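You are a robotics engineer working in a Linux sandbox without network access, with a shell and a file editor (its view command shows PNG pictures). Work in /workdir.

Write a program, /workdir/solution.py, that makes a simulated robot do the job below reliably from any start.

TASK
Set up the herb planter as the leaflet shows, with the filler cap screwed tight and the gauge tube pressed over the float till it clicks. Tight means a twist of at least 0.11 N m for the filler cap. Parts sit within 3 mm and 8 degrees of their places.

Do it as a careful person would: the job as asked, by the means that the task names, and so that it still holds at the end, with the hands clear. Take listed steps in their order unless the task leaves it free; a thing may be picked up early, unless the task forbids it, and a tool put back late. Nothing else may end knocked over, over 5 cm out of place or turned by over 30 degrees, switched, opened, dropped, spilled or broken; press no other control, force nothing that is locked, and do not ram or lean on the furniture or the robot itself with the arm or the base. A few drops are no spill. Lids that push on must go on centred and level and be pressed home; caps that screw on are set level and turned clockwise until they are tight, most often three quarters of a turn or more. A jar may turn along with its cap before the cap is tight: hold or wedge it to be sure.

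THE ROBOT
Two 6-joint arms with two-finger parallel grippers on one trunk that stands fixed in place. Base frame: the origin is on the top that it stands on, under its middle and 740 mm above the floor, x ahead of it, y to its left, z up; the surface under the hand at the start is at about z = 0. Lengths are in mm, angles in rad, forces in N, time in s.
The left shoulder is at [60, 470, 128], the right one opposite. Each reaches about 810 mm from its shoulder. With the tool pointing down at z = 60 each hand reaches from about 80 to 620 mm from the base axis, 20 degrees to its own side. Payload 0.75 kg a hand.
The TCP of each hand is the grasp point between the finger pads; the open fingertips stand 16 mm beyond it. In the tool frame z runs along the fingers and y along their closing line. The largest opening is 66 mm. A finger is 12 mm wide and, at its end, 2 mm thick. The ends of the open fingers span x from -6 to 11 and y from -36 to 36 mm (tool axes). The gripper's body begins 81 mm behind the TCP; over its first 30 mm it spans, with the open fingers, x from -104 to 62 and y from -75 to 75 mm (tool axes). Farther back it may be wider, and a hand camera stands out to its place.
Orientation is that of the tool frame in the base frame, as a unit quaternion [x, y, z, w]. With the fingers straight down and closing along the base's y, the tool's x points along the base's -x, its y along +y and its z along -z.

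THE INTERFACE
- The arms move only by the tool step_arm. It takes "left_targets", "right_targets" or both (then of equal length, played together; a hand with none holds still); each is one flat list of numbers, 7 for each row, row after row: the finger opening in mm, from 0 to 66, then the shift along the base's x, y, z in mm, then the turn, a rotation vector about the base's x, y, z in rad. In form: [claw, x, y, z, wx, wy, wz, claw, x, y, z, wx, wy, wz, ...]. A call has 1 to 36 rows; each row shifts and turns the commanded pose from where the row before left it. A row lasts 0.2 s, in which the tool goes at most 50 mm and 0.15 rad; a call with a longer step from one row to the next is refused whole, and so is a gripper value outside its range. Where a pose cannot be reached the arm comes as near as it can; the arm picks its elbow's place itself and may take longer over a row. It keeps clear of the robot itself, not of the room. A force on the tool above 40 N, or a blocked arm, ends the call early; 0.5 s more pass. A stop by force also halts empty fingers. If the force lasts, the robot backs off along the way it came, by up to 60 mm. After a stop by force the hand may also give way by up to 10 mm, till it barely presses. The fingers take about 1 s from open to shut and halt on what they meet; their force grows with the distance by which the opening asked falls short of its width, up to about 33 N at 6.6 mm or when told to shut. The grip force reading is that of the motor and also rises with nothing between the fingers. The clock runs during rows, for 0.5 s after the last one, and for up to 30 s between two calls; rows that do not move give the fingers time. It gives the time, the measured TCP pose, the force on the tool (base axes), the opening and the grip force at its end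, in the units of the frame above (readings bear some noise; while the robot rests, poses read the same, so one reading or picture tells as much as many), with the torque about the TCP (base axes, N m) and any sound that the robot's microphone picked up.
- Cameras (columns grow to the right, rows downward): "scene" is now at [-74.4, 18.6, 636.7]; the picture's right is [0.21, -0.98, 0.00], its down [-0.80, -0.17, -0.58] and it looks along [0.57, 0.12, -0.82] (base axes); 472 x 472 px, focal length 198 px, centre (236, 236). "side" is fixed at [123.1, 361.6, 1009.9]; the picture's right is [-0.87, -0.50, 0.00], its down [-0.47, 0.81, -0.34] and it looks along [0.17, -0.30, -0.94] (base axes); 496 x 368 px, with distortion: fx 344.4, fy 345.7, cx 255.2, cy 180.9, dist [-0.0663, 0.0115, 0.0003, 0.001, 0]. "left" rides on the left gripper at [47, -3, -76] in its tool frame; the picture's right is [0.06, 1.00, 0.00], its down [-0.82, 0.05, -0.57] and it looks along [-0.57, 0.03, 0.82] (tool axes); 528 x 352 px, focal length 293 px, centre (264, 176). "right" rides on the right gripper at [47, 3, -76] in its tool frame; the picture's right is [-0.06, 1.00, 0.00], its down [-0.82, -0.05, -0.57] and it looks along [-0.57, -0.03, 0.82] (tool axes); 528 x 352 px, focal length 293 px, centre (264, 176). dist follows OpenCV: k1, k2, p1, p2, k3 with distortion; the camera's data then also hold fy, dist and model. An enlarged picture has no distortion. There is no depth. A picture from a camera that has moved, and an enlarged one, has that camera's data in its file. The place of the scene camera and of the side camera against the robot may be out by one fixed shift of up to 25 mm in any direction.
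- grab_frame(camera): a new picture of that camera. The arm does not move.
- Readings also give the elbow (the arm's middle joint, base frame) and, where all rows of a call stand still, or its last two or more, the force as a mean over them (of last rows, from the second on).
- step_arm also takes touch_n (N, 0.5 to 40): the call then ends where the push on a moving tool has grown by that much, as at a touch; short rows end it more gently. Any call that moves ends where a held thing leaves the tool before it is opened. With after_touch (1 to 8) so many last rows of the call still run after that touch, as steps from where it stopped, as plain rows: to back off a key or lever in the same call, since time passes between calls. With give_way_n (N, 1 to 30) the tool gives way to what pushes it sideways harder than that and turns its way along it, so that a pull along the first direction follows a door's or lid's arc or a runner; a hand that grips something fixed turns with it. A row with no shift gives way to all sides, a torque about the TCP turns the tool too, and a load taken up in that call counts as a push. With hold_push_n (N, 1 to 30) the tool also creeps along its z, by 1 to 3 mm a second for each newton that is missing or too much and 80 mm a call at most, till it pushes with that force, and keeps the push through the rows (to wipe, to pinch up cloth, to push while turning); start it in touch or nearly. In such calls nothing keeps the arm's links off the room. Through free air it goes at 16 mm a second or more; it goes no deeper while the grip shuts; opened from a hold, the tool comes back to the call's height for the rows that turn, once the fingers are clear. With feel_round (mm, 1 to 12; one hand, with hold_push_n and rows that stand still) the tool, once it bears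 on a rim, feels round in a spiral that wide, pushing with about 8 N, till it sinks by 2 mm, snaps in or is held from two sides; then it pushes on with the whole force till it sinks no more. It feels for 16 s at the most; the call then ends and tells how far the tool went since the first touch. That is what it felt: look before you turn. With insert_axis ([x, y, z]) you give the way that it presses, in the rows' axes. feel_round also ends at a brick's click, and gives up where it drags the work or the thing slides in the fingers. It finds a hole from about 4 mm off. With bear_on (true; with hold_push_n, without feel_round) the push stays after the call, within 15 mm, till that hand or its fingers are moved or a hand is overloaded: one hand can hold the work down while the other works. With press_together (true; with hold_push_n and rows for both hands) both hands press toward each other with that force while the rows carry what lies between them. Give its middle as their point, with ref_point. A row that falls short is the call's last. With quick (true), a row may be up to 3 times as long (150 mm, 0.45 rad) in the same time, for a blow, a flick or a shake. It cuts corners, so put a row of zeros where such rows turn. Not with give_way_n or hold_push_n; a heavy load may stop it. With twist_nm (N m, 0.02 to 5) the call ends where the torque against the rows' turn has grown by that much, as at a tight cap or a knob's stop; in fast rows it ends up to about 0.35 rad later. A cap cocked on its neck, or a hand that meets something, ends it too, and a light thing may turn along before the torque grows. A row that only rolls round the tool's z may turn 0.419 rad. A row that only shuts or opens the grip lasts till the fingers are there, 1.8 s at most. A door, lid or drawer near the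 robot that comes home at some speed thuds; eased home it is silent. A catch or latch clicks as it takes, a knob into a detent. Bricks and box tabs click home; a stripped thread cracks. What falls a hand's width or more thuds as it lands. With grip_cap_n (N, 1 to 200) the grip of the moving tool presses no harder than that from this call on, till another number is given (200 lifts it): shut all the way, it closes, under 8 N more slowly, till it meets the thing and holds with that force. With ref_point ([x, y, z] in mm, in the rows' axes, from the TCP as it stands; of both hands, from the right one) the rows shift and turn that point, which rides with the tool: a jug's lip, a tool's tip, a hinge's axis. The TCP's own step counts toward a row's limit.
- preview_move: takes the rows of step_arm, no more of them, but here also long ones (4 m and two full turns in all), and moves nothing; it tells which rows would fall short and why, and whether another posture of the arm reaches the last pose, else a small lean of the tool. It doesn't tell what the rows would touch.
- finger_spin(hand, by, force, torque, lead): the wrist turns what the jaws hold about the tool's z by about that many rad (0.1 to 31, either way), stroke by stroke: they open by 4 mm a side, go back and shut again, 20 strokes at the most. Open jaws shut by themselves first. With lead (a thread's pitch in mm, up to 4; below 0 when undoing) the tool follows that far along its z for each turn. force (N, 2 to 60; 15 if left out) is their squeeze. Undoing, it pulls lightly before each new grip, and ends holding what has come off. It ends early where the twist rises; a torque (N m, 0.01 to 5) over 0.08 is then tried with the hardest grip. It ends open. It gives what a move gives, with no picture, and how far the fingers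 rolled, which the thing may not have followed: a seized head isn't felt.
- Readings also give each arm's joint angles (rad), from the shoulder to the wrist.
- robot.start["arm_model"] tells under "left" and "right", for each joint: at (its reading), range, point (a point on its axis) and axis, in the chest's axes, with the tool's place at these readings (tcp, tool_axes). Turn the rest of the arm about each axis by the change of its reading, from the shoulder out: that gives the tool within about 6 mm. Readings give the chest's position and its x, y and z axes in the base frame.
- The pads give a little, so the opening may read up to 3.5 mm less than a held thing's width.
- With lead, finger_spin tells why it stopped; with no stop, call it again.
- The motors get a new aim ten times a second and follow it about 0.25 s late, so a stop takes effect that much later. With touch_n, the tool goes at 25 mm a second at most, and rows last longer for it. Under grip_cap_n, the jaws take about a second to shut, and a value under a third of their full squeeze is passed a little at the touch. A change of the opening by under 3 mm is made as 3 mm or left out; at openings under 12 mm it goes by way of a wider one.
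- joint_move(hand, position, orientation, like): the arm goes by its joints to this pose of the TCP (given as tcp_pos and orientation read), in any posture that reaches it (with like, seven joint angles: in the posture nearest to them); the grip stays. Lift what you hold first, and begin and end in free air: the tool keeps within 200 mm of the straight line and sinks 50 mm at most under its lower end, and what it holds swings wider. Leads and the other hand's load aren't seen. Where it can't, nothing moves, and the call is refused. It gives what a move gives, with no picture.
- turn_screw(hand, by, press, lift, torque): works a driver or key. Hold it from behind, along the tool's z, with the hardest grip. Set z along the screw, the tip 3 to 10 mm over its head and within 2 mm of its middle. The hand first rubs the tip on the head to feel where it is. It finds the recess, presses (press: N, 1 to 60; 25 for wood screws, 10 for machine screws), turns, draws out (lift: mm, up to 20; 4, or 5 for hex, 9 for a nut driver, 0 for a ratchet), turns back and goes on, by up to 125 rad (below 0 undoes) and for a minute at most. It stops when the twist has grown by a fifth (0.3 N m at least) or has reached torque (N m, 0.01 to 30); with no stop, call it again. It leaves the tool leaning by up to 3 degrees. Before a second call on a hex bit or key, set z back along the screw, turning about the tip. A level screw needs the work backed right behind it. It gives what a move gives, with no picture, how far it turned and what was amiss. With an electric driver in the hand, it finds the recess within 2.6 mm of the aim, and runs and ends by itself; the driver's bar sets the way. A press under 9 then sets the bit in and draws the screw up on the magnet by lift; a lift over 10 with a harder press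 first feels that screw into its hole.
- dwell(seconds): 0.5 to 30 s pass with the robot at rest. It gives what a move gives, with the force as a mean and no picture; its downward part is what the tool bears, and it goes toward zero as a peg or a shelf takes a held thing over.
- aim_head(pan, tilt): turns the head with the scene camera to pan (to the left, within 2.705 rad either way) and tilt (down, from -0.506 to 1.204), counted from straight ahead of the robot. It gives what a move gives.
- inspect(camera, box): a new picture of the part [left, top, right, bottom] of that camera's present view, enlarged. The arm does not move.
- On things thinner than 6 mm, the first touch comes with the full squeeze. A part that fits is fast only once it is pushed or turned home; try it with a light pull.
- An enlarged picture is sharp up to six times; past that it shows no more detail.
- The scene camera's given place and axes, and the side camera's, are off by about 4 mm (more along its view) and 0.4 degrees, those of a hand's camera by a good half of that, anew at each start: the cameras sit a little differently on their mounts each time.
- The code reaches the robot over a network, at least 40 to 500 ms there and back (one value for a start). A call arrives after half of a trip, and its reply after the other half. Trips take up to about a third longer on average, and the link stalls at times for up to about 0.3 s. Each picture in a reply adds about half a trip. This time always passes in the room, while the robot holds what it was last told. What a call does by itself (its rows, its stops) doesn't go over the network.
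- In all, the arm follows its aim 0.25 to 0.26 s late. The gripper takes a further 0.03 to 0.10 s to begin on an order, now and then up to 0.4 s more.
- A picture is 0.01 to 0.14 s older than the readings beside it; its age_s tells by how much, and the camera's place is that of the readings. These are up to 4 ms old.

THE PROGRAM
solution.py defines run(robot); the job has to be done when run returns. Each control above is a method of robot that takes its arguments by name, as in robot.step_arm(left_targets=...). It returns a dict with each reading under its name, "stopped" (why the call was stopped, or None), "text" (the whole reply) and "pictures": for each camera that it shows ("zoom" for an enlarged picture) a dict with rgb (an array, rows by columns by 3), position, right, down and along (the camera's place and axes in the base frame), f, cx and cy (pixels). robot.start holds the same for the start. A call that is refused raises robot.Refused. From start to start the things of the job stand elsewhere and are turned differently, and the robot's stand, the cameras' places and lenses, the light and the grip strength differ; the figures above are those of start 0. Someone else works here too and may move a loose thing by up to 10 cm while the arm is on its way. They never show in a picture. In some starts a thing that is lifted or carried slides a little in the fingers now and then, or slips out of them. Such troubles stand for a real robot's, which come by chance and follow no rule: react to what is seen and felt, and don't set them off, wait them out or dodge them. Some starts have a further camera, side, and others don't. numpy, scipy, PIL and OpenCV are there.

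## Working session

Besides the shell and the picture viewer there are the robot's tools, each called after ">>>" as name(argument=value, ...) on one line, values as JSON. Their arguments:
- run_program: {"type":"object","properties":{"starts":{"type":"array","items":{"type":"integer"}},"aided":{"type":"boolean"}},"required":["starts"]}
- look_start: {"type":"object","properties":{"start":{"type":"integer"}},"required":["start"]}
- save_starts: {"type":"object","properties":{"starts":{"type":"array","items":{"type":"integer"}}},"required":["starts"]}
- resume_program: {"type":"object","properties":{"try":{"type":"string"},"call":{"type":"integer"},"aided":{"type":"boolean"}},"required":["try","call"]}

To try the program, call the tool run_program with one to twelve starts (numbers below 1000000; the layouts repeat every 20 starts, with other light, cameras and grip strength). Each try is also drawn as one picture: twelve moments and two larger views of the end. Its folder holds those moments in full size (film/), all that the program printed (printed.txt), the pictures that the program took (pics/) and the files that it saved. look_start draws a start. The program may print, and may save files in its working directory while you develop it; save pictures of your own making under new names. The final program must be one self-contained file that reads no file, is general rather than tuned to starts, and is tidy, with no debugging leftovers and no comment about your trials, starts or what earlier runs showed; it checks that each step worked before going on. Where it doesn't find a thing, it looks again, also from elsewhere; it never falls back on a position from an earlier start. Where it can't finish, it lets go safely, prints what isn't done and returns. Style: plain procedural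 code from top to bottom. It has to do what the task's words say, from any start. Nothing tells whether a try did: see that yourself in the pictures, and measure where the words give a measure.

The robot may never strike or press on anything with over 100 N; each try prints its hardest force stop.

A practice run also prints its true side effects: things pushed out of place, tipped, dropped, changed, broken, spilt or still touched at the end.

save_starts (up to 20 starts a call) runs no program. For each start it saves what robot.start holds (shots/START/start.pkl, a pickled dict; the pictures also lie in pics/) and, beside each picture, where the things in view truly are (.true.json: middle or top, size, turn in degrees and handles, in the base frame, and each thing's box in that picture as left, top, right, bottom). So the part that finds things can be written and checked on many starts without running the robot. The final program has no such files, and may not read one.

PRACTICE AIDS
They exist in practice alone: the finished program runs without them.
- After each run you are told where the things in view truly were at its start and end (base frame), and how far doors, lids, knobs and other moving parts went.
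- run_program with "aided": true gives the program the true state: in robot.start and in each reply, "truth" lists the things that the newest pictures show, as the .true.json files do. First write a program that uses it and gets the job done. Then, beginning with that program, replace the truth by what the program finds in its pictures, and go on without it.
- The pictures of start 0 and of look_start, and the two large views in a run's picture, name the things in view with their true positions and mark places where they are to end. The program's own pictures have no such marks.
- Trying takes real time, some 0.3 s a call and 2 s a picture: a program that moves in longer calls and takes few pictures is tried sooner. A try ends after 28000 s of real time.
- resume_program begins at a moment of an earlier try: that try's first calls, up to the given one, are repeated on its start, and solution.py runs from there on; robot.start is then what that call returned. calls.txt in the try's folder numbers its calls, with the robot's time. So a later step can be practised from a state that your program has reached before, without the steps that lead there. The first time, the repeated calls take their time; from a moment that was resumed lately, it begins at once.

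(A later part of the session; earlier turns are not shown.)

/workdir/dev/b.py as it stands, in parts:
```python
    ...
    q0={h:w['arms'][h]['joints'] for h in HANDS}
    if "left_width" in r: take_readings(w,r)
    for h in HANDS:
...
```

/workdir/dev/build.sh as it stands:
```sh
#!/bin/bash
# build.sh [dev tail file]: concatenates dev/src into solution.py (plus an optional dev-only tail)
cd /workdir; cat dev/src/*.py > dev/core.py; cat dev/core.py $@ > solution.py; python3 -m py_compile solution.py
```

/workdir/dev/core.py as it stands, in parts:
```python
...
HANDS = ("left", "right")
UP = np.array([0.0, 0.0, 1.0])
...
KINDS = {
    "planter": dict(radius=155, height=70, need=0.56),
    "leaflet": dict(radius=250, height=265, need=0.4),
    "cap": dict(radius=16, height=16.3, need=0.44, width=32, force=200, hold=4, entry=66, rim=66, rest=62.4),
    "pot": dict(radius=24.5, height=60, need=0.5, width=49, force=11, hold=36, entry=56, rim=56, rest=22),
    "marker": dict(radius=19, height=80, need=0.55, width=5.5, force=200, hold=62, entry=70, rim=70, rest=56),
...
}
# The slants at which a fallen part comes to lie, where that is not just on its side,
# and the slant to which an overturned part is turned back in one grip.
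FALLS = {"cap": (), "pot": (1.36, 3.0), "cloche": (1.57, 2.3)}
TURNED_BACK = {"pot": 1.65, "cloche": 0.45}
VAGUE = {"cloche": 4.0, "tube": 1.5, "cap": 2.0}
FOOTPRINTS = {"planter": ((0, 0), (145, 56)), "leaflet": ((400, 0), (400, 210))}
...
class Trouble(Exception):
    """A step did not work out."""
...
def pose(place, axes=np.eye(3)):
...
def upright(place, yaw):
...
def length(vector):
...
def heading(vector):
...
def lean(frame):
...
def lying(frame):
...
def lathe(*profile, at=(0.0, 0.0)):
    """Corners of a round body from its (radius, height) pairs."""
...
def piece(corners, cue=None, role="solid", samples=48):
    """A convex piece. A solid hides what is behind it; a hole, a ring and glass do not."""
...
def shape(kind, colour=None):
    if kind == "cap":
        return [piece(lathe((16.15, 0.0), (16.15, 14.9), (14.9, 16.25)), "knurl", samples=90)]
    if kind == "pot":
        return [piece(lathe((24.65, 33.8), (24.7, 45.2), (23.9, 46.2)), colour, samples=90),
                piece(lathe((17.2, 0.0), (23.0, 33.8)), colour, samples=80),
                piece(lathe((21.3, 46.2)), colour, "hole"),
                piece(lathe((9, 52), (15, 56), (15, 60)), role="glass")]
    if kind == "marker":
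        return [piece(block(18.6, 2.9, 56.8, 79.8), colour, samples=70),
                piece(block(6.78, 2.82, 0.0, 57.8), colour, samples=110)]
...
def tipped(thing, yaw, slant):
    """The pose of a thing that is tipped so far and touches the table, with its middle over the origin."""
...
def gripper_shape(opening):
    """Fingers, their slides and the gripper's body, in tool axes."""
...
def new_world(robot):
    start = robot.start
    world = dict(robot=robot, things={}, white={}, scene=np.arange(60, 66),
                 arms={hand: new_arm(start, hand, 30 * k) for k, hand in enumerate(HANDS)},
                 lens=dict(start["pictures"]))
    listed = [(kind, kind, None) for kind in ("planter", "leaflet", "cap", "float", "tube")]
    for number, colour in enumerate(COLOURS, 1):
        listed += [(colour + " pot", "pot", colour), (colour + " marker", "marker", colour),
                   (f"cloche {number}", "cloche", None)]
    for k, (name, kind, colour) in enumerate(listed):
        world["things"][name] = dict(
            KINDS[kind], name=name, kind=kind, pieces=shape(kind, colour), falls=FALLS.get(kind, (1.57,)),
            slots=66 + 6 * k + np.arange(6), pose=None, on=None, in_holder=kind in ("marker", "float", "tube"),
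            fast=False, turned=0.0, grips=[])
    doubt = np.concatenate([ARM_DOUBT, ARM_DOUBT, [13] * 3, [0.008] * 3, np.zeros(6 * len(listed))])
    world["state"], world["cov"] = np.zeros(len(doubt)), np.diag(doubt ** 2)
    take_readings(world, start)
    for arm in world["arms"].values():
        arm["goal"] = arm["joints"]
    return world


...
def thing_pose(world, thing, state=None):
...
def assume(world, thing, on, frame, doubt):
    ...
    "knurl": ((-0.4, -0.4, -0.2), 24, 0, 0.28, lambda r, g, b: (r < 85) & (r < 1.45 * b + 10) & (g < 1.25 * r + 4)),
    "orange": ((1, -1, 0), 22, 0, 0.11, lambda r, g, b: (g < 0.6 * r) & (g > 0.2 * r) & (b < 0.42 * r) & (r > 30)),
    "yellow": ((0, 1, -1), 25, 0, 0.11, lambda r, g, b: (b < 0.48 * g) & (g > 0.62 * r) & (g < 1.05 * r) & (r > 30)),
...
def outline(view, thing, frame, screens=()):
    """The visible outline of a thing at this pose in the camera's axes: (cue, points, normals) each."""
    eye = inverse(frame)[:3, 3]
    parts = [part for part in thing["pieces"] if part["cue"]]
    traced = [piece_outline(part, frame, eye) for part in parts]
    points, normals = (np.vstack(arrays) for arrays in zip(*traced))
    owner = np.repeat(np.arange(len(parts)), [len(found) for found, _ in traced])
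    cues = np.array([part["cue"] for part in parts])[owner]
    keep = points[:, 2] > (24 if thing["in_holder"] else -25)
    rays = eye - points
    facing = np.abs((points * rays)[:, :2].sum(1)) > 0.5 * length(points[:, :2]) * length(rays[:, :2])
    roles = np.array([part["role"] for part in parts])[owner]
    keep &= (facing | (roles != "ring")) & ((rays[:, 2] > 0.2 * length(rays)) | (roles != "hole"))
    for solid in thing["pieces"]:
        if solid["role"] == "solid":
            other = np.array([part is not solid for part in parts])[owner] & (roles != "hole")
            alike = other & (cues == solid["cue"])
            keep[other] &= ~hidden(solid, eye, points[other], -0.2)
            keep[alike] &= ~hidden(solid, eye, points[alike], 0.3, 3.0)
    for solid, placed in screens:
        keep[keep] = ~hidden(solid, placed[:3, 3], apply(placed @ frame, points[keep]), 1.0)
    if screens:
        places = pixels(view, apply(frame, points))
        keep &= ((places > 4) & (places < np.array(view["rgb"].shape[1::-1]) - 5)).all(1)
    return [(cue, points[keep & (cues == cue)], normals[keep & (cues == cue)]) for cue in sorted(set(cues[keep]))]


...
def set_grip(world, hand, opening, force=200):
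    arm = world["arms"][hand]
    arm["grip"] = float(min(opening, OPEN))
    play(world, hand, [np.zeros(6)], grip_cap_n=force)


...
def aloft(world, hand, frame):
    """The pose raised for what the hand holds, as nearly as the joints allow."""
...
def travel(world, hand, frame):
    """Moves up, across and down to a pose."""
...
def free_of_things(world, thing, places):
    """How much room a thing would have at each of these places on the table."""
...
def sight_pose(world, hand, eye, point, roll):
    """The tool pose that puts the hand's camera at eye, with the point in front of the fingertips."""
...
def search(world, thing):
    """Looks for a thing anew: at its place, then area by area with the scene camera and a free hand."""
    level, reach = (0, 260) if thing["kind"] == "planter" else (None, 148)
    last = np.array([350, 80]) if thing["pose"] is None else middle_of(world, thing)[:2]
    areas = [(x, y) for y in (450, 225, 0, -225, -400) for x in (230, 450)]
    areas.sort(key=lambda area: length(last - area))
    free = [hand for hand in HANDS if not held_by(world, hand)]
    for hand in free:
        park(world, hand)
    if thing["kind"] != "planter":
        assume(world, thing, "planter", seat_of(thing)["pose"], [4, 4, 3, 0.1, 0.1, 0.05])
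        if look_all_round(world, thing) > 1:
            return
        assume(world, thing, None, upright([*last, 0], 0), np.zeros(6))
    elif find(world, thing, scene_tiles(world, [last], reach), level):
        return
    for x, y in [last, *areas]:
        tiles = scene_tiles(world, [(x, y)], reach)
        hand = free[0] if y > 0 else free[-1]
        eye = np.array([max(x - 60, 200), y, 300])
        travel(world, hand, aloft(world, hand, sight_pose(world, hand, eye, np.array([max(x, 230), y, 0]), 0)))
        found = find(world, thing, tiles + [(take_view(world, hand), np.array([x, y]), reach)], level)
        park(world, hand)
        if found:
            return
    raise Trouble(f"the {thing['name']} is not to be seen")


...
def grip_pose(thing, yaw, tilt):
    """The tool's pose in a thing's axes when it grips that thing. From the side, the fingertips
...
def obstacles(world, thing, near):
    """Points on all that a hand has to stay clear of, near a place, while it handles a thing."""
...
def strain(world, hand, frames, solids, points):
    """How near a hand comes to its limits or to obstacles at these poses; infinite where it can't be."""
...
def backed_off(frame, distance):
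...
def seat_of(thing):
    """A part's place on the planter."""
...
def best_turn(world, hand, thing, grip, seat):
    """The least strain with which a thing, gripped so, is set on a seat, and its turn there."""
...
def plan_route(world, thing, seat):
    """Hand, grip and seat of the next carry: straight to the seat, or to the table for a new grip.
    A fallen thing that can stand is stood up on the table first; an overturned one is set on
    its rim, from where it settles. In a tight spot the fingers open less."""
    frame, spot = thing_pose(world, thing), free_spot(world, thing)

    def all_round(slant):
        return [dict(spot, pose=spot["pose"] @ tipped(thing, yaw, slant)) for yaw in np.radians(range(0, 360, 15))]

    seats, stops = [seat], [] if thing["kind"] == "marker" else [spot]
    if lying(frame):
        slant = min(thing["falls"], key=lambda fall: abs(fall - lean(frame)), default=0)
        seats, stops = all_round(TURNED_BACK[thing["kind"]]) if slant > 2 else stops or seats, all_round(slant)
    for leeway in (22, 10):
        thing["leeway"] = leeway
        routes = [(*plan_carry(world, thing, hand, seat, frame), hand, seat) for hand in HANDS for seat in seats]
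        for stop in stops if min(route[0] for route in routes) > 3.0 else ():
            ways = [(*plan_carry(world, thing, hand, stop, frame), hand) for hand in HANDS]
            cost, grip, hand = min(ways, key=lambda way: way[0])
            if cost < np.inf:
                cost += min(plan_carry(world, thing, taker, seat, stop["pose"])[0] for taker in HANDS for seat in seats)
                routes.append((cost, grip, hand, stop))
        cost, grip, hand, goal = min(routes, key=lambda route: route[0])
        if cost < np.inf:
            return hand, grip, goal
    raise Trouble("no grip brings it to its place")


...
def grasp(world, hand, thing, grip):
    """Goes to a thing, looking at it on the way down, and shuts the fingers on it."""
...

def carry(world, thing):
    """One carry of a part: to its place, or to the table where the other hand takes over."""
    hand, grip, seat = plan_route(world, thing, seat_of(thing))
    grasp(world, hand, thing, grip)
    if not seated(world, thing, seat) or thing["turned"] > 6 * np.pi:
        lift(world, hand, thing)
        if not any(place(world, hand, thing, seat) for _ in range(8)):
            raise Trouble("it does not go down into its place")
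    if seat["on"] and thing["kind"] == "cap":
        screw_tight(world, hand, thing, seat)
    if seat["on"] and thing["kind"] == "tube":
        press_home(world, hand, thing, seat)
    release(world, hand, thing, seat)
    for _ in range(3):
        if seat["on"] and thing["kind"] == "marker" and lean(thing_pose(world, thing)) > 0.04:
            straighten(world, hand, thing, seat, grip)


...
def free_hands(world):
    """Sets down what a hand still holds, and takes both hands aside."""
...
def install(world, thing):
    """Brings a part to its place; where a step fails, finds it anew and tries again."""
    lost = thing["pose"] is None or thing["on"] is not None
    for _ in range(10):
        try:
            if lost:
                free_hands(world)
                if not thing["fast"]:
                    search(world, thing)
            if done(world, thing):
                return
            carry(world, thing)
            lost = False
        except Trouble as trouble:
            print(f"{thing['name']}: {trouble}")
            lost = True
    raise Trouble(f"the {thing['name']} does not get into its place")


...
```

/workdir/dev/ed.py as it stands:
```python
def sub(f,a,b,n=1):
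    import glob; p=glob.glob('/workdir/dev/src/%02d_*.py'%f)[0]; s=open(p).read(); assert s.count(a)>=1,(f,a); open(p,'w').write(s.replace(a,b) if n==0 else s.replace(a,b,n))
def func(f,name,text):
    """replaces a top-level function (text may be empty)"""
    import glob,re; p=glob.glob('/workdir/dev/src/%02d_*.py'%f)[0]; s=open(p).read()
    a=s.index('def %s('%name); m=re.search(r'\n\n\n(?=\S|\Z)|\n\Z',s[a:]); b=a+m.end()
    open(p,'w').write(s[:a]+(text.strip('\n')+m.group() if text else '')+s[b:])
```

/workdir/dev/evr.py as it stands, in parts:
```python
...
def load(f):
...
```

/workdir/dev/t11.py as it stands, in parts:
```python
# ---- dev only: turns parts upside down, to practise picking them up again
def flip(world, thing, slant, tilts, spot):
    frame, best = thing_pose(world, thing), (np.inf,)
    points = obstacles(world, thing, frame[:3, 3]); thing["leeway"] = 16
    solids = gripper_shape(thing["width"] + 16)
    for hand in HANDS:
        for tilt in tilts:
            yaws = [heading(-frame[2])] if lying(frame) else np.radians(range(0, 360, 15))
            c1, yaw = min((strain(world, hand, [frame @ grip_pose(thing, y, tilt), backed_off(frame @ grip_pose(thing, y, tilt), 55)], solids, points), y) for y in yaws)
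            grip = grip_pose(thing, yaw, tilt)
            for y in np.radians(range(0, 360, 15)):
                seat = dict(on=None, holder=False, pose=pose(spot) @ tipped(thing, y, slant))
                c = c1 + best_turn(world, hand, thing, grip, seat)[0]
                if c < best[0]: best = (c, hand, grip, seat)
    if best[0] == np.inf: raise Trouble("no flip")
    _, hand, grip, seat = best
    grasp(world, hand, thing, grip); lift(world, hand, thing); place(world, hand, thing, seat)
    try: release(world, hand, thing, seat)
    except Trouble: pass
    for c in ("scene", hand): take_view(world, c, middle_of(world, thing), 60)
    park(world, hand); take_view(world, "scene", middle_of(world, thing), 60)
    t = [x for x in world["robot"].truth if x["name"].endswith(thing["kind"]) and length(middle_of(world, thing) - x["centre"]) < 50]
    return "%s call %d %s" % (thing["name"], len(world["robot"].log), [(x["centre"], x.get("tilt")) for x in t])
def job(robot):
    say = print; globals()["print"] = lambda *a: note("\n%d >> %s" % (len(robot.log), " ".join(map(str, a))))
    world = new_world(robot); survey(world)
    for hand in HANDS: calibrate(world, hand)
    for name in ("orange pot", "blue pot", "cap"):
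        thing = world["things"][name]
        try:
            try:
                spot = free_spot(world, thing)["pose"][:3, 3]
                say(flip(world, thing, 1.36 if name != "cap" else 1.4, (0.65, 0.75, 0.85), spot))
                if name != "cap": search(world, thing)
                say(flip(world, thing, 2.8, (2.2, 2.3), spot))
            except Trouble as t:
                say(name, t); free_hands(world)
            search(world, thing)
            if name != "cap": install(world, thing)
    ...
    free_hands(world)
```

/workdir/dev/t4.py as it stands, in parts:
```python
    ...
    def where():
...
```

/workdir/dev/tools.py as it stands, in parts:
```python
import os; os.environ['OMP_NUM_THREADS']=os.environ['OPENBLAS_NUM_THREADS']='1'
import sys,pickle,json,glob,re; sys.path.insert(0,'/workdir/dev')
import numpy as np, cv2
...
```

View /tmp/m.png

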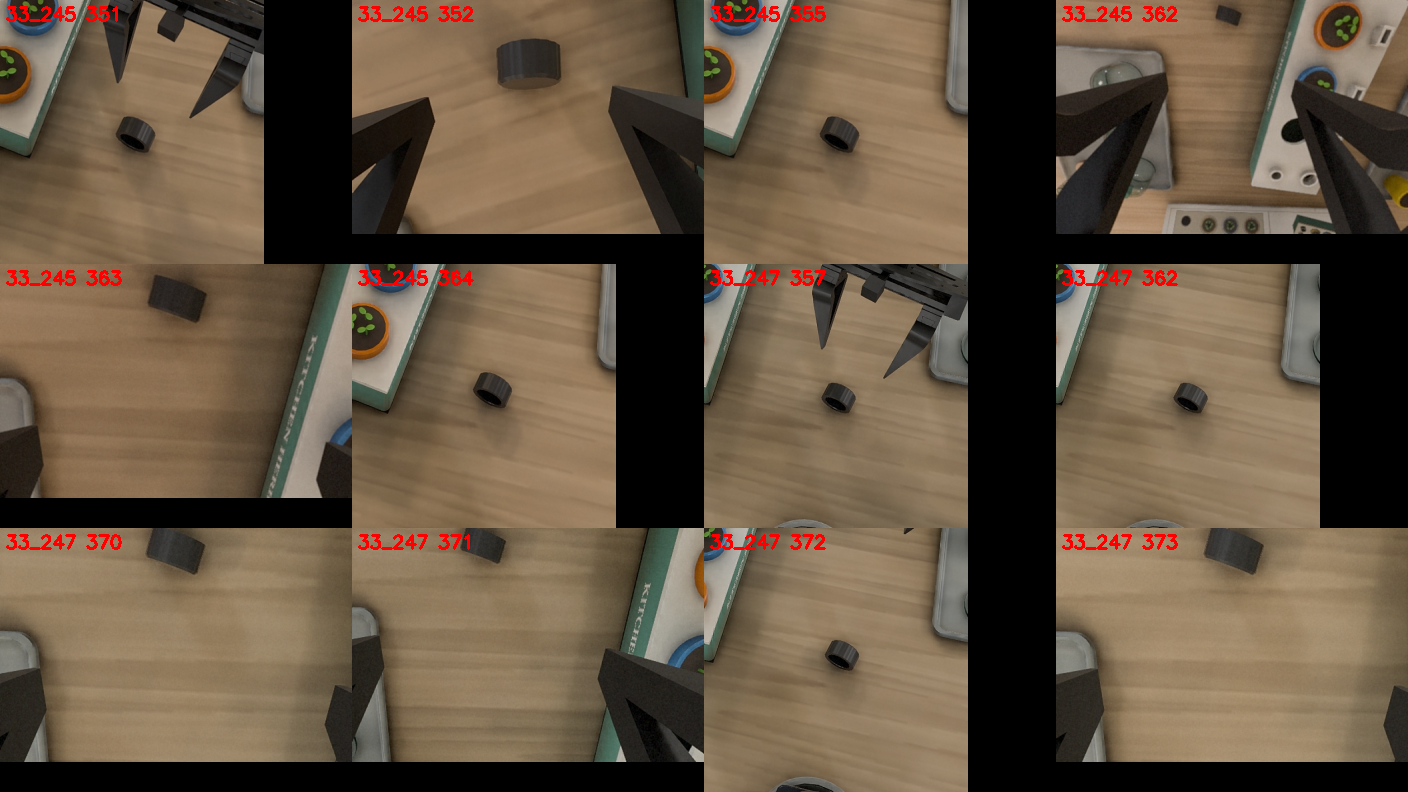

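```bash
cd /workdir && python3 - <<'E'
import sys; sys.path.insert(0,'/workdir/dev')
from ed import *
sub(1,'''# The slants at which a fallen part comes to lie, where that is not just on its side,
# and the slant to which an overturned part is turned back in one grip.
FALLS = {"cap": (), "pot": (1.36, 3.0), "cloche": (1.57, 2.3)}
TURNED_BACK = {"pot": 1.65, "cloche": 0.45}
''','''# The slants at which a fallen part comes to lie, where that is not just on its side,
# each with the slant to which one grip turns it back.
FALLS = {"cap": {1.57: 0.35, 3.0: 1.6}, "pot": {1.36: 0, 3.0: 1.6}, "cloche": {1.57: 0, 2.3: 0.45}}
''')
sub(3,"FALLS.get(kind, (1.57,))","FALLS.get(kind, {1.57: 0})")
sub(7,''', default=0)
        seats, stops = all_round(TURNED_BACK[thing["kind"]]) if slant > 2 else''',''')
        seats, stops = all_round(thing["falls"][slant]) if thing["falls"][slant] else''')
s=open('dev/t11.py').read()
a=s.index('def flip'); b=s.index('    grasp(world')
s=s[:a]+'''def plan_flip(world, thing, frame, slant, tilts, spot):
    points = obstacles(world, thing, frame[:3, 3]); thing["leeway"] = 16
    solids = gripper_shape(thing["width"] + 16); out = []
    for hand in HANDS:
        for tilt in tilts:
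            yaws = [heading(-frame[2])] if lying(frame) else np.radians(range(0, 360, 30))
            c1, yaw = min((strain(world, hand, [frame @ grip_pose(thing, y, tilt), backed_off(frame @ grip_pose(thing, y, tilt), 55)], solids, points), y) for y in yaws)
            grip = grip_pose(thing, yaw, tilt)
            for y in np.radians(range(0, 360, 30)) if c1 < np.inf else ():
                seat = dict(on=None, holder=False, pose=pose(spot) @ tipped(thing, y, slant))
                c = c1 + best_turn(world, hand, thing, grip, seat)[0]
                if c < np.inf: out.append((c, hand, grip, seat))
    return sorted(out, key=lambda o: o[0])
def some_spot(world, thing, rng, tray=False):
    for _ in range(2000):
        s = np.array([rng.uniform(130, 480), rng.uniform(-350, 100) if thing["kind"] == "cap" else rng.uniform(0, 480), 0])
        d = length((s - world["tray spots"])[:, :2]).min()
        if free_of_things(world, thing, s[None])[0] > (32 if tray else 60) and length(s) > 170 and (d > 100 or tray and d < 20): return s + 5 * UP * (d < 20)
def flip(world, thing, option):
    _, hand, grip, seat = option
'''+s[b:]
a=s.index('                spot = free_spot'); b=s.index('            except Trouble as t:\n                say(name')
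s=s[:a]+'''                def second(frame):
                    for _ in range(4):
                        o = plan_flip(world, thing, frame, 2.75, (2.1, 2.2), some_spot(world, thing, rng, True))
                        if o: return o[0]
                first = next((o for _ in range(8) for o in plan_flip(world, thing, thing_pose(world, thing), 1.38, (0.75,), some_spot(world, thing, rng)) if second(o[3]["pose"])), None)
                if not first: raise Trouble("no flip")
                flip(world, thing, first)
                if name != "cap": search(world, thing)
                o = second(thing_pose(world, thing)) or second(thing_pose(world, thing))
                if not o: raise Trouble("no second flip")
                say(flip(world, thing, o))
'''+s[b:]
s=s.replace('''    for name in ("orange''','''    rng = np.random.default_rng(int(robot.start["pictures"]["scene"]["rgb"].sum()))
    for name in ("orange''').replace('("orange pot", "blue pot", "cap")','("orange pot", "cap")')
open('dev/t11.py','w').write(s)
E
dev/build.sh dev/log.py dev/t11.py; cat > dev/a.py <<'E'
from tools import *
import time
exec(open('dev/t11.py').read())
for f in sorted(glob.glob('ds/f_*.pkl'))[:3]:
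    w,V,T=pickle.load(open(f,'rb')); rng=np.random.default_rng(1)
    for n,t in w['things'].items(): t.update(KINDS[t['kind']],pieces=shape(t['kind'],n.split()[0]),grips=[],falls=FALLS.get(t['kind'],{1.57:0}))
    for a in w['arms'].values(): a['limits'][[2,4],0]=a['bend']+.3,.2
    for n in ('orange pot','cap'):
        t=w['things'][n]; t0=time.time()
        def second(frame):
            for _ in range(4):
                o = plan_flip(w, t, frame, 2.75, (2.1, 2.2), some_spot(w, t, rng, True))
                if o: return o[0]
        first = next((o for _ in range(8) for o in plan_flip(w, t, thing_pose(w, t), 1.38, (0.75,), some_spot(w, t, rng)) if second(o[3]["pose"])), None)
        print(f,n,first and (first[0],first[1],first[3]['pose'][:3,3]),round(time.time()-t0)); t0=time.time()
        P=t['pose']; assume(w,t,None,pose(some_spot(w,t,rng,True))@tipped(t,0,3.1),np.zeros(6))
        try: h,g,s=plan_route(w,t,seat_of(t)); print('  ',t['pose'][:3,3],h,np.pi-lean(g),lean(s['pose']),t['leeway'],round(time.time()-t0))
        except Trouble: print('  no',t['pose'][:3,3],round(time.time()-t0))
        t['pose']=P
E
timeout 570 python3 dev/a.py
```

```text
ds/f_13_18.pkl orange pot (np.float64(1.9842866097801393), 'left', array([165.73, 429.84,  17.79])) 0
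   [299.82 472.    60.57] left 2.4800000000000004 1.6 22 2
ds/f_13_18.pkl cap (np.float64(2.881513496850138), 'right', array([186.23,  94.47,  15.86])) 0
   [ 423.96 -120.39   16.86] right 3.1 2.9999999999999996 22 38
ds/f_13_3.pkl orange pot (np.float64(1.9099266681316638), 'left', array([180.46, 425.9 ,  17.79])) 0
   [236.12 218.93  60.57] left 2.4800000000000004 1.6 22 2
ds/f_13_3.pkl cap (np.float64(1.9335096002875671), 'right', array([ 176.91, -176.6 ,   15.86])) 0
   [ 196.96 -312.96   16.86] right 2.4800000000000004 1.6 22 41
ds/f_14_0.pkl orange pot (np.float64(2.3344217113888837), 'left', array([239.14, 232.65,  17.79])) 0
   [168.41  98.8   60.57] right 2.4800000000000004 1.6 22 1
ds/f_14_0.pkl cap (np.float64(2.031009983194169), 'right', array([ 164.98, -130.2 ,   15.86])) 0
   [ 135.85 -127.55   16.86] right 2.4800000000000004 1.6 22 2
```

>>> run_program(starts=[245,246,249,250], aided=true)

```text
start 245: the program ran to its end; ended at 457 s after 219 calls; force stops 0; side effects: none; picture: runs/034_start245/film.png
truly, at the start (base frame, mm): herb planter middle [291.0, 127.0, 35.0], turned -7.0 degrees; orange basil pot middle [365.0, 345.0, 35.0], turned -93.0 degrees; orange basil marker middle [286.0, 445.0, 45.0], turned -93.0 degrees; small cloche middle [445.0, -150.0, 37.0], turned -90.0 degrees; blue parsley pot middle [281.0, 350.0, 35.0], turned -93.0 degrees; blue parsley marker middle [455.0, 435.0, 45.0], turned -93.0 degrees; small cloche middle [360.0, -150.0, 37.0], turned -90.0 degrees; yellow chives pot middle [450.0, 340.0, 35.0], turned -93.0 degrees; yellow chives marker middle [371.0, 440.0, 45.0], turned -93.0 degrees; small cloche middle [275.0, -150.0, 37.0], turned -90.0 degrees; red-tipped float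 middle [360.0, -245.0, 35.0], turned -90.0 degrees; gauge tube middle [445.0, -245.0, 38.0], turned -90.0 degrees; filler cap middle [275.0, -245.0, 13.0], turned -90.0 degrees; grey parts tray middle [360.0, -190.0, 8.0], turned -90.0 degrees; planter leaflet middle [630.0, 104.0, 133.0], turned -90.0 degrees; grey parts tray middle [368.0, 385.0, 10.0], turned -93.0 degrees
truly, at the end (base frame, mm): herb planter middle [291.0, 127.0, 35.0], turned -7.0 degrees; orange basil pot middle [185.0, 125.0, 52.0], turned -9.0 degrees; orange basil marker middle [286.0, 445.0, 45.0], turned -93.0 degrees; small cloche middle [445.0, -150.0, 37.0], turned -90.0 degrees; blue parsley pot middle [281.0, 350.0, 35.0], turned -93.0 degrees; blue parsley marker middle [455.0, 435.0, 45.0], turned -93.0 degrees; small cloche middle [360.0, -150.0, 37.0], turned -90.0 degrees; yellow chives pot middle [450.0, 340.0, 35.0], turned -93.0 degrees; yellow chives marker middle [371.0, 440.0, 45.0], turned -93.0 degrees; small cloche middle [275.0, -150.0, 37.0], turned -90.0 degrees; red-tipped float middle [360.0, -245.0, 35.0], turned -90.0 degrees; gauge tube middle [445.0, -245.0, 38.0], turned -90.0 degrees; filler cap middle [130.0, -329.0, 16.0], turned -147.0 degrees; grey parts tray middle [360.0, -190.0, 8.0], turned -90.0 degrees; grey parts tray middle [368.0, 385.0, 10.0], turned -93.0 degrees
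orange pot no second flip
cap it is not in the fingers

start 246: the program ran to its end; ended at 651 s after 305 calls; force stops 0; side effects: none; picture: runs/034_start246/film.png
truly, at the start (base frame, mm): herb planter middle [348.0, 116.0, 35.0], turned -86.0 degrees; orange basil pot middle [363.0, 376.0, 35.0], turned -95.0 degrees; orange basil marker middle [287.0, 478.0, 45.0], turned -95.0 degrees; small cloche middle [465.0, -197.0, 37.0], turned -95.0 degrees; blue parsley pot middle [278.0, 384.0, 35.0], turned -95.0 degrees; blue parsley marker middle [456.0, 462.0, 45.0], turned -95.0 degrees; small cloche middle [380.0, -188.0, 37.0], turned -95.0 degrees; yellow chives pot middle [447.0, 368.0, 35.0], turned -95.0 degrees; yellow chives marker middle [372.0, 470.0, 45.0], turned -95.0 degrees; small cloche middle [295.0, -180.0, 37.0], turned -95.0 degrees; red-tipped float middle [371.0, -283.0, 35.0], turned -95.0 degrees; gauge tube middle [456.0, -291.0, 38.0], turned -95.0 degrees; filler cap middle [286.0, -275.0, 13.0], turned -95.0 degrees; grey parts tray middle [376.0, -228.0, 8.0], turned -95.0 degrees; grey parts tray middle [366.0, 415.0, 10.0], turned -95.0 degrees
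truly, at the end (base frame, mm): herb planter middle [348.0, 116.0, 35.0], turned -86.0 degrees; orange basil pot middle [324.0, 219.0, 52.0], turned 166.0 degrees; orange basil marker middle [287.0, 478.0, 45.0], turned -95.0 degrees; small cloche middle [465.0, -197.0, 37.0], turned -95.0 degrees; blue parsley pot middle [278.0, 384.0, 35.0], turned -95.0 degrees; blue parsley marker middle [456.0, 462.0, 45.0], turned -95.0 degrees; small cloche middle [380.0, -188.0, 37.0], turned -95.0 degrees; yellow chives pot middle [447.0, 368.0, 35.0], turned -95.0 degrees; yellow chives marker middle [372.0, 470.0, 45.0], turned -95.0 degrees; small cloche middle [295.0, -180.0, 37.0], turned -95.0 degrees; red-tipped float middle [371.0, -283.0, 35.0], turned -95.0 degrees; gauge tube middle [456.0, -291.0, 38.0], turned -95.0 degrees; filler cap middle [133.0, -173.0, 8.0], turned 108.0 degrees; grey parts tray middle [376.0, -228.0, 8.0], turned -95.0 degrees; grey parts tray middle [366.0, 415.0, 10.0], turned -95.0 degrees
orange pot call 111 [([173.0, 334.0, 30.0], 180)]
cap call 292 [([133.0, -173.0, 8.0], 180)]

start 249: the program ran to its end; ended at 603 s after 286 calls; force stops 0; side effects: none; picture: runs/034_start249/film.png
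truly, at the start (base frame, mm): herb planter middle [381.0, 84.0, 35.0], turned -92.0 degrees; orange basil pot middle [364.0, 366.0, 35.0], turned -92.0 degrees; orange basil marker middle [282.0, 464.0, 45.0], turned -92.0 degrees; small cloche middle [449.0, -160.0, 37.0], turned -92.0 degrees; blue parsley pot middle [279.0, 369.0, 35.0], turned -92.0 degrees; blue parsley marker middle [452.0, 459.0, 45.0], turned -92.0 degrees; small cloche middle [364.0, -158.0, 37.0], turned -92.0 degrees; yellow chives pot middle [449.0, 364.0, 35.0], turned -92.0 degrees; yellow chives marker middle [367.0, 461.0, 45.0], turned -92.0 degrees; small cloche middle [279.0, -156.0, 37.0], turned -92.0 degrees; red-tipped float middle [361.0, -253.0, 35.0], turned -92.0 degrees; gauge tube middle [446.0, -255.0, 38.0], turned -92.0 degrees; filler cap middle [277.0, -251.0, 13.0], turned -92.0 degrees; grey parts tray middle [363.0, -198.0, 8.0], turned -92.0 degrees; planter leaflet middle [635.0, 19.0, 133.0], turned -89.0 degrees; grey parts tray middle [366.0, 406.0, 10.0], turned -92.0 degrees
truly, at the end (base frame, mm): herb planter middle [381.0, 84.0, 35.0], turned -92.0 degrees; orange basil pot middle [369.0, 188.0, 52.0], turned 77.0 degrees; orange basil marker middle [282.0, 464.0, 45.0], turned -92.0 degrees; small cloche middle [449.0, -160.0, 37.0], turned -92.0 degrees; blue parsley pot middle [279.0, 369.0, 35.0], turned -92.0 degrees; blue parsley marker middle [452.0, 459.0, 45.0], turned -92.0 degrees; small cloche middle [364.0, -158.0, 37.0], turned -92.0 degrees; yellow chives pot middle [449.0, 364.0, 35.0], turned -92.0 degrees; yellow chives marker middle [367.0, 461.0, 45.0], turned -92.0 degrees; small cloche middle [279.0, -156.0, 37.0], turned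 -92.0 degrees; red-tipped float middle [361.0, -253.0, 35.0], turned -92.0 degrees; gauge tube middle [446.0, -255.0, 38.0], turned -92.0 degrees; filler cap middle [180.0, 67.0, 16.0], turned 28.0 degrees; grey parts tray middle [366.0, 406.0, 10.0], turned -92.0 degrees; grey parts tray middle [363.0, -198.0, 8.0], turned -92.0 degrees
orange pot call 114 [([264.0, 69.0, 30.0], 180)]
cap no second flip

start 250: the program ran to its end; ended at 479 s after 281 calls; force stops 0; side effects: none; picture: runs/034_start250/film.png
truly, at the start (base frame, mm): herb planter middle [368.0, 110.0, 35.0], turned -104.0 degrees; orange basil pot middle [359.0, 383.0, 35.0], turned -89.0 degrees; orange basil marker middle [272.0, 476.0, 45.0], turned -89.0 degrees; small cloche middle [445.0, -174.0, 37.0], turned -89.0 degrees; blue parsley pot middle [274.0, 381.0, 35.0], turned -89.0 degrees; blue parsley marker middle [442.0, 479.0, 45.0], turned -89.0 degrees; small cloche middle [360.0, -175.0, 37.0], turned -89.0 degrees; yellow chives pot middle [444.0, 384.0, 35.0], turned -89.0 degrees; yellow chives marker middle [357.0, 478.0, 45.0], turned -89.0 degrees; small cloche middle [275.0, -176.0, 37.0], turned -89.0 degrees; red-tipped float middle [361.0, -270.0, 35.0], turned -89.0 degrees; gauge tube middle [446.0, -269.0, 38.0], turned -89.0 degrees; filler cap middle [276.0, -271.0, 13.0], turned -89.0 degrees; grey parts tray middle [360.0, -215.0, 8.0], turned -89.0 degrees; planter leaflet middle [626.0, 96.0, 133.0], turned -93.0 degrees; grey parts tray middle [358.0, 423.0, 10.0], turned -89.0 degrees
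truly, at the end (base frame, mm): herb planter middle [368.0, 110.0, 35.0], turned -104.0 degrees; orange basil pot middle [377.0, 216.0, 52.0], turned -55.0 degrees; orange basil marker middle [272.0, 476.0, 45.0], turned -89.0 degrees; small cloche middle [445.0, -174.0, 37.0], turned -89.0 degrees; blue parsley pot middle [274.0, 381.0, 35.0], turned -89.0 degrees; blue parsley marker middle [442.0, 479.0, 45.0], turned -89.0 degrees; small cloche middle [360.0, -175.0, 37.0], turned -89.0 degrees; yellow chives pot middle [444.0, 384.0, 35.0], turned -89.0 degrees; yellow chives marker middle [357.0, 478.0, 45.0], turned -89.0 degrees; small cloche middle [275.0, -176.0, 37.0], turned -89.0 degrees; red-tipped float middle [361.0, -270.0, 35.0], turned -89.0 degrees; gauge tube middle [446.0, -269.0, 38.0], turned -89.0 degrees; filler cap middle [178.0, -86.0, 8.0], turned 81.0 degrees; grey parts tray middle [360.0, -215.0, 8.0], turned -89.0 degrees; grey parts tray middle [358.0, 423.0, 10.0], turned -89.0 degrees
orange pot no second flip
cap it is not where it was
```

```bash
cd /workdir; L(){ ls runs/034_start$1/pics/*.png | sed 's/.*\///; s/_.*//' | sort -n | tail -$2 | tr '\n' ',' | sed 's/,$//'; }; python3 dev/v.py 5 34_246:$(L 246 13) 34_250:$(L 250 6) 34_249:$(L 249 6)
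```

```text
(no output)
```

View /tmp/m.png

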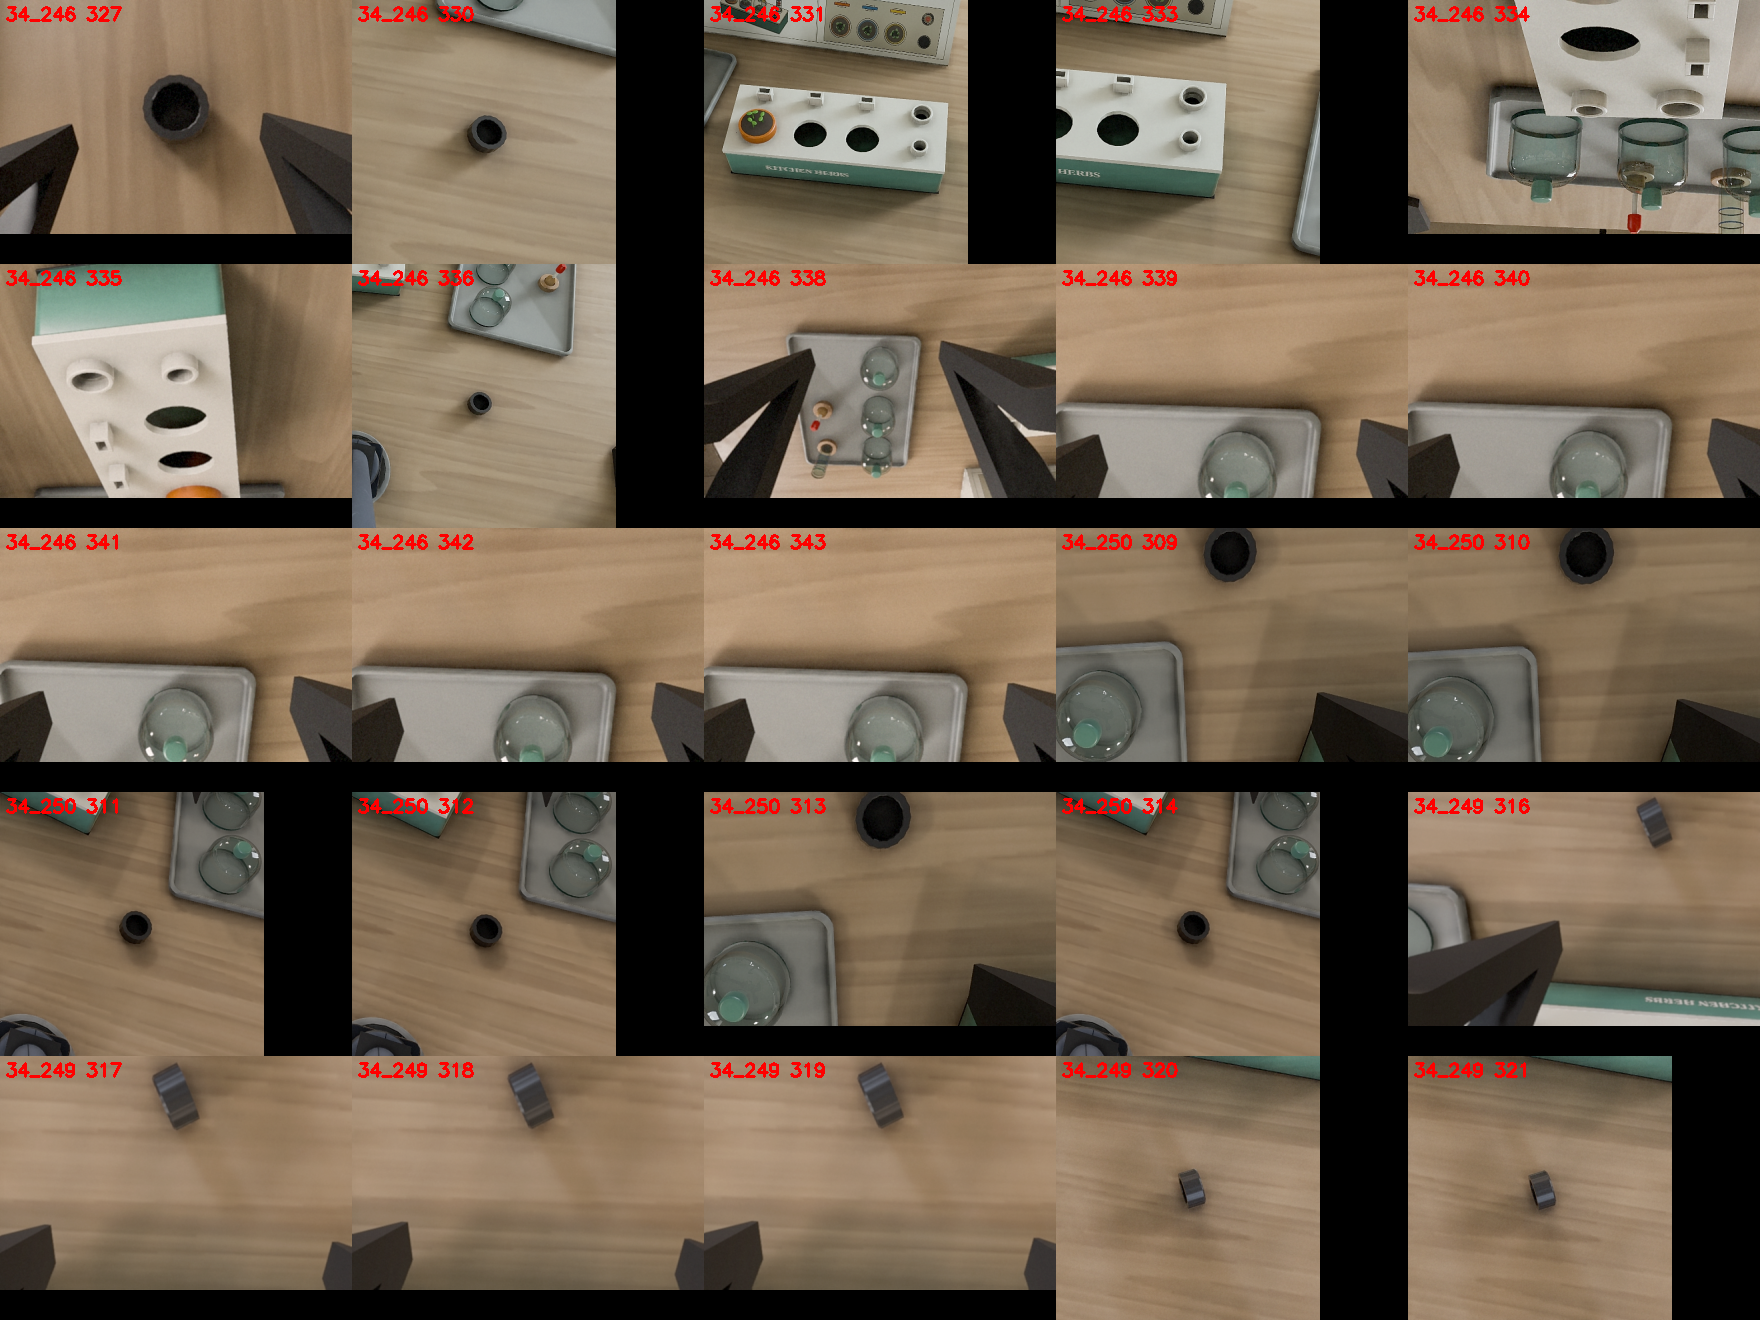

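```bash
cd /workdir && grep -B12 -A2 "not in the fingers\|search cap" runs/034_start245/trace.txt | cut -c1-170 | tail -22; python3 - <<'E'
import pickle
L=pickle.load(open('runs/034_start245/log.pkl','rb'))['log']
print([(i+1,r['right_width'],r['left_width']) for i,(n,k,r) in enumerate(L) if 'grip_cap_n' in k][-6:])
import sys; sys.path.insert(0,'/workdir/dev')
from ed import *
sub(2,'''"knurl", samples=90)]''','''"knurl", samples=90),
                piece(lathe((11.8, 0.0)), "mouth", "hole", samples=90)]''')
sub(4,'''    "orange": (''','''    "mouth": ((0.4, 0.4, 0.2), 20, 0, 0.28, lambda r, g, b: (r < 85) & (r < 1.45 * b + 10)),
    "orange": (''')
sub(4,'''    keep &= (facing | (roles != "ring")) & ((rays[:, 2] > 0.2 * length(rays)) | (roles != "hole"))''','''    looked_into = np.where(points[:, 2] > 0, 1, -1) * rays[:, 2] > 0.2 * length(rays)
    keep &= (facing | (roles != "ring")) & (looked_into | (roles != "hole"))''')
sub(6,'''        eye = np.array([max(x - 60, 200), y, 300])
        travel(world, hand, aloft(world, hand, sight_pose(world, hand, eye, np.array([max(x, 230), y, 0]), 0)))
''','''        eye, point = np.array([max(x - 60, 200), y, 300]), np.array([max(x, 120), y, 0])
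        travel(world, hand, aloft(world, hand, sight_pose(world, hand, eye, point, heading(point - eye))))
''')
sub(8,'''    """Brings a part to its place; where a step fails, finds it anew and tries again."""''','''    """Brings a part to its place; where a step fails, finds it anew and tries again.
    A cap that has been turned over is found anew as well, to see which of its faces is up."""''')
sub(8,'''            carry(world, thing)
            lost = False
''','''            lost = thing["kind"] == "cap" and lying(thing_pose(world, thing))
            carry(world, thing)
''')
E
```

```text
174 r: cap 0.51 s0 0.1 z15.1 l79.0 err(0 0 -1) t80 |
174 == cap right IN beside 0.3 above -0.8 lean 79.0
174 == cap right IN beside 0.3 above -0.8 lean 79.0
174 ## release right cap None
179 r: cap 0.61 s5 6.3 z13.3 l88.8 err(0 -0 -3) t90 |
180 s:
181 r:
184 s:
184 ## grasp right cap
187 r: cap 0.93 s3 3.0 z15.7 l89.2 err(-0 1 -0) t90 |
192 r: cap 0.94 s1 0.1 z15.7 l89.8 err(-0 1 -0) t90 |
197 r: cap 0.94 s1 0.0 z15.7 l90.1 err(-0 1 -0) t90 |
202 >> cap it is not in the fingers
206 ## search cap
207 s: pl 0.99 s0 0.0 |
208 s: pl 0.97 s1 0.0 | NO cap 0.01 s-1 0.0 |
[(161, 30.9, 65.5), (176, 42.9, 65.5), (178, 66.0, 65.5), (202, 0.0, 65.5), (203, 12.0, 65.5), (206, 66.0, 65.5)]
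```

```bash
cd /workdir && python3 - <<'E'
s=open('dev/t11.py').read()
a=s.index('    for name in ("orange')
s=s[:a]+'''    class Up(Exception): pass
    oroute = plan_route; rounds = []
    def route3(w, t, seat):
        if not lying(thing_pose(w, t)) and rounds[-1] < 2: raise Up()
        return oroute(w, t, seat)
    globals()["plan_route"] = route3
    def tilt(thing):
        for n, k, r in robot.log[::-1]:
            t = [x for x in (r.get("truth") or [] if isinstance(r, dict) else []) if x["name"].endswith(thing["kind"]) and (thing["kind"] == "cap" or thing["name"].split()[0] in x["name"])]
            if t: return t[0].get("tilt") or 0
    for name in ("cap", "orange pot"):
        thing = world["things"][name]; out = []
        try:
            for k in range(3):
                rounds.append(k)
                try:
                    def second(frame):
                        for _ in range(4):
                            o = plan_flip(world, thing, frame, 2.75, (2.0, 2.1, 2.2), some_spot(world, thing, rng, True))
                            if o: return o[0]
                    first = next((o for _ in range(8) for o in plan_flip(world, thing, thing_pose(world, thing), 1.38, (0.75,), some_spot(world, thing, rng, k == 0)) if k == 0 or all(second(upright(o[3]["pose"][:3, 3], a) @ pose((0, 0, 0), o[3]["pose"][:3, :3])) for a in (-0.2, 0.2))), None)
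                    if not first: raise Trouble("no flip")
                    if k == 0 and name != "cap": continue
                    flip(world, thing, first)
                    if k:
                        if name != "cap": search(world, thing)
                        o = second(thing_pose(world, thing)) or second(thing_pose(world, thing))
                        if o: flip(world, thing, o)
                except Trouble as t:
                    print("TEST", name, t); free_hands(world)
                search(world, thing); out.append("%d: %s(%.0f)" % (len(robot.log), tilt(thing), np.degrees(lean(thing_pose(world, thing)))))
                try: install(world, thing)
                except Up: pass
                out.append("-> %s;" % tilt(thing))
        except Trouble as t:
            out.append("GIVE UP %s" % t); free_hands(world)
        say(name, *out, len(robot.log))
    free_hands(world)
'''
open('dev/t11.py','w').write(s)
E
dev/build.sh dev/log.py dev/t11.py
```

```text
(no output)
```

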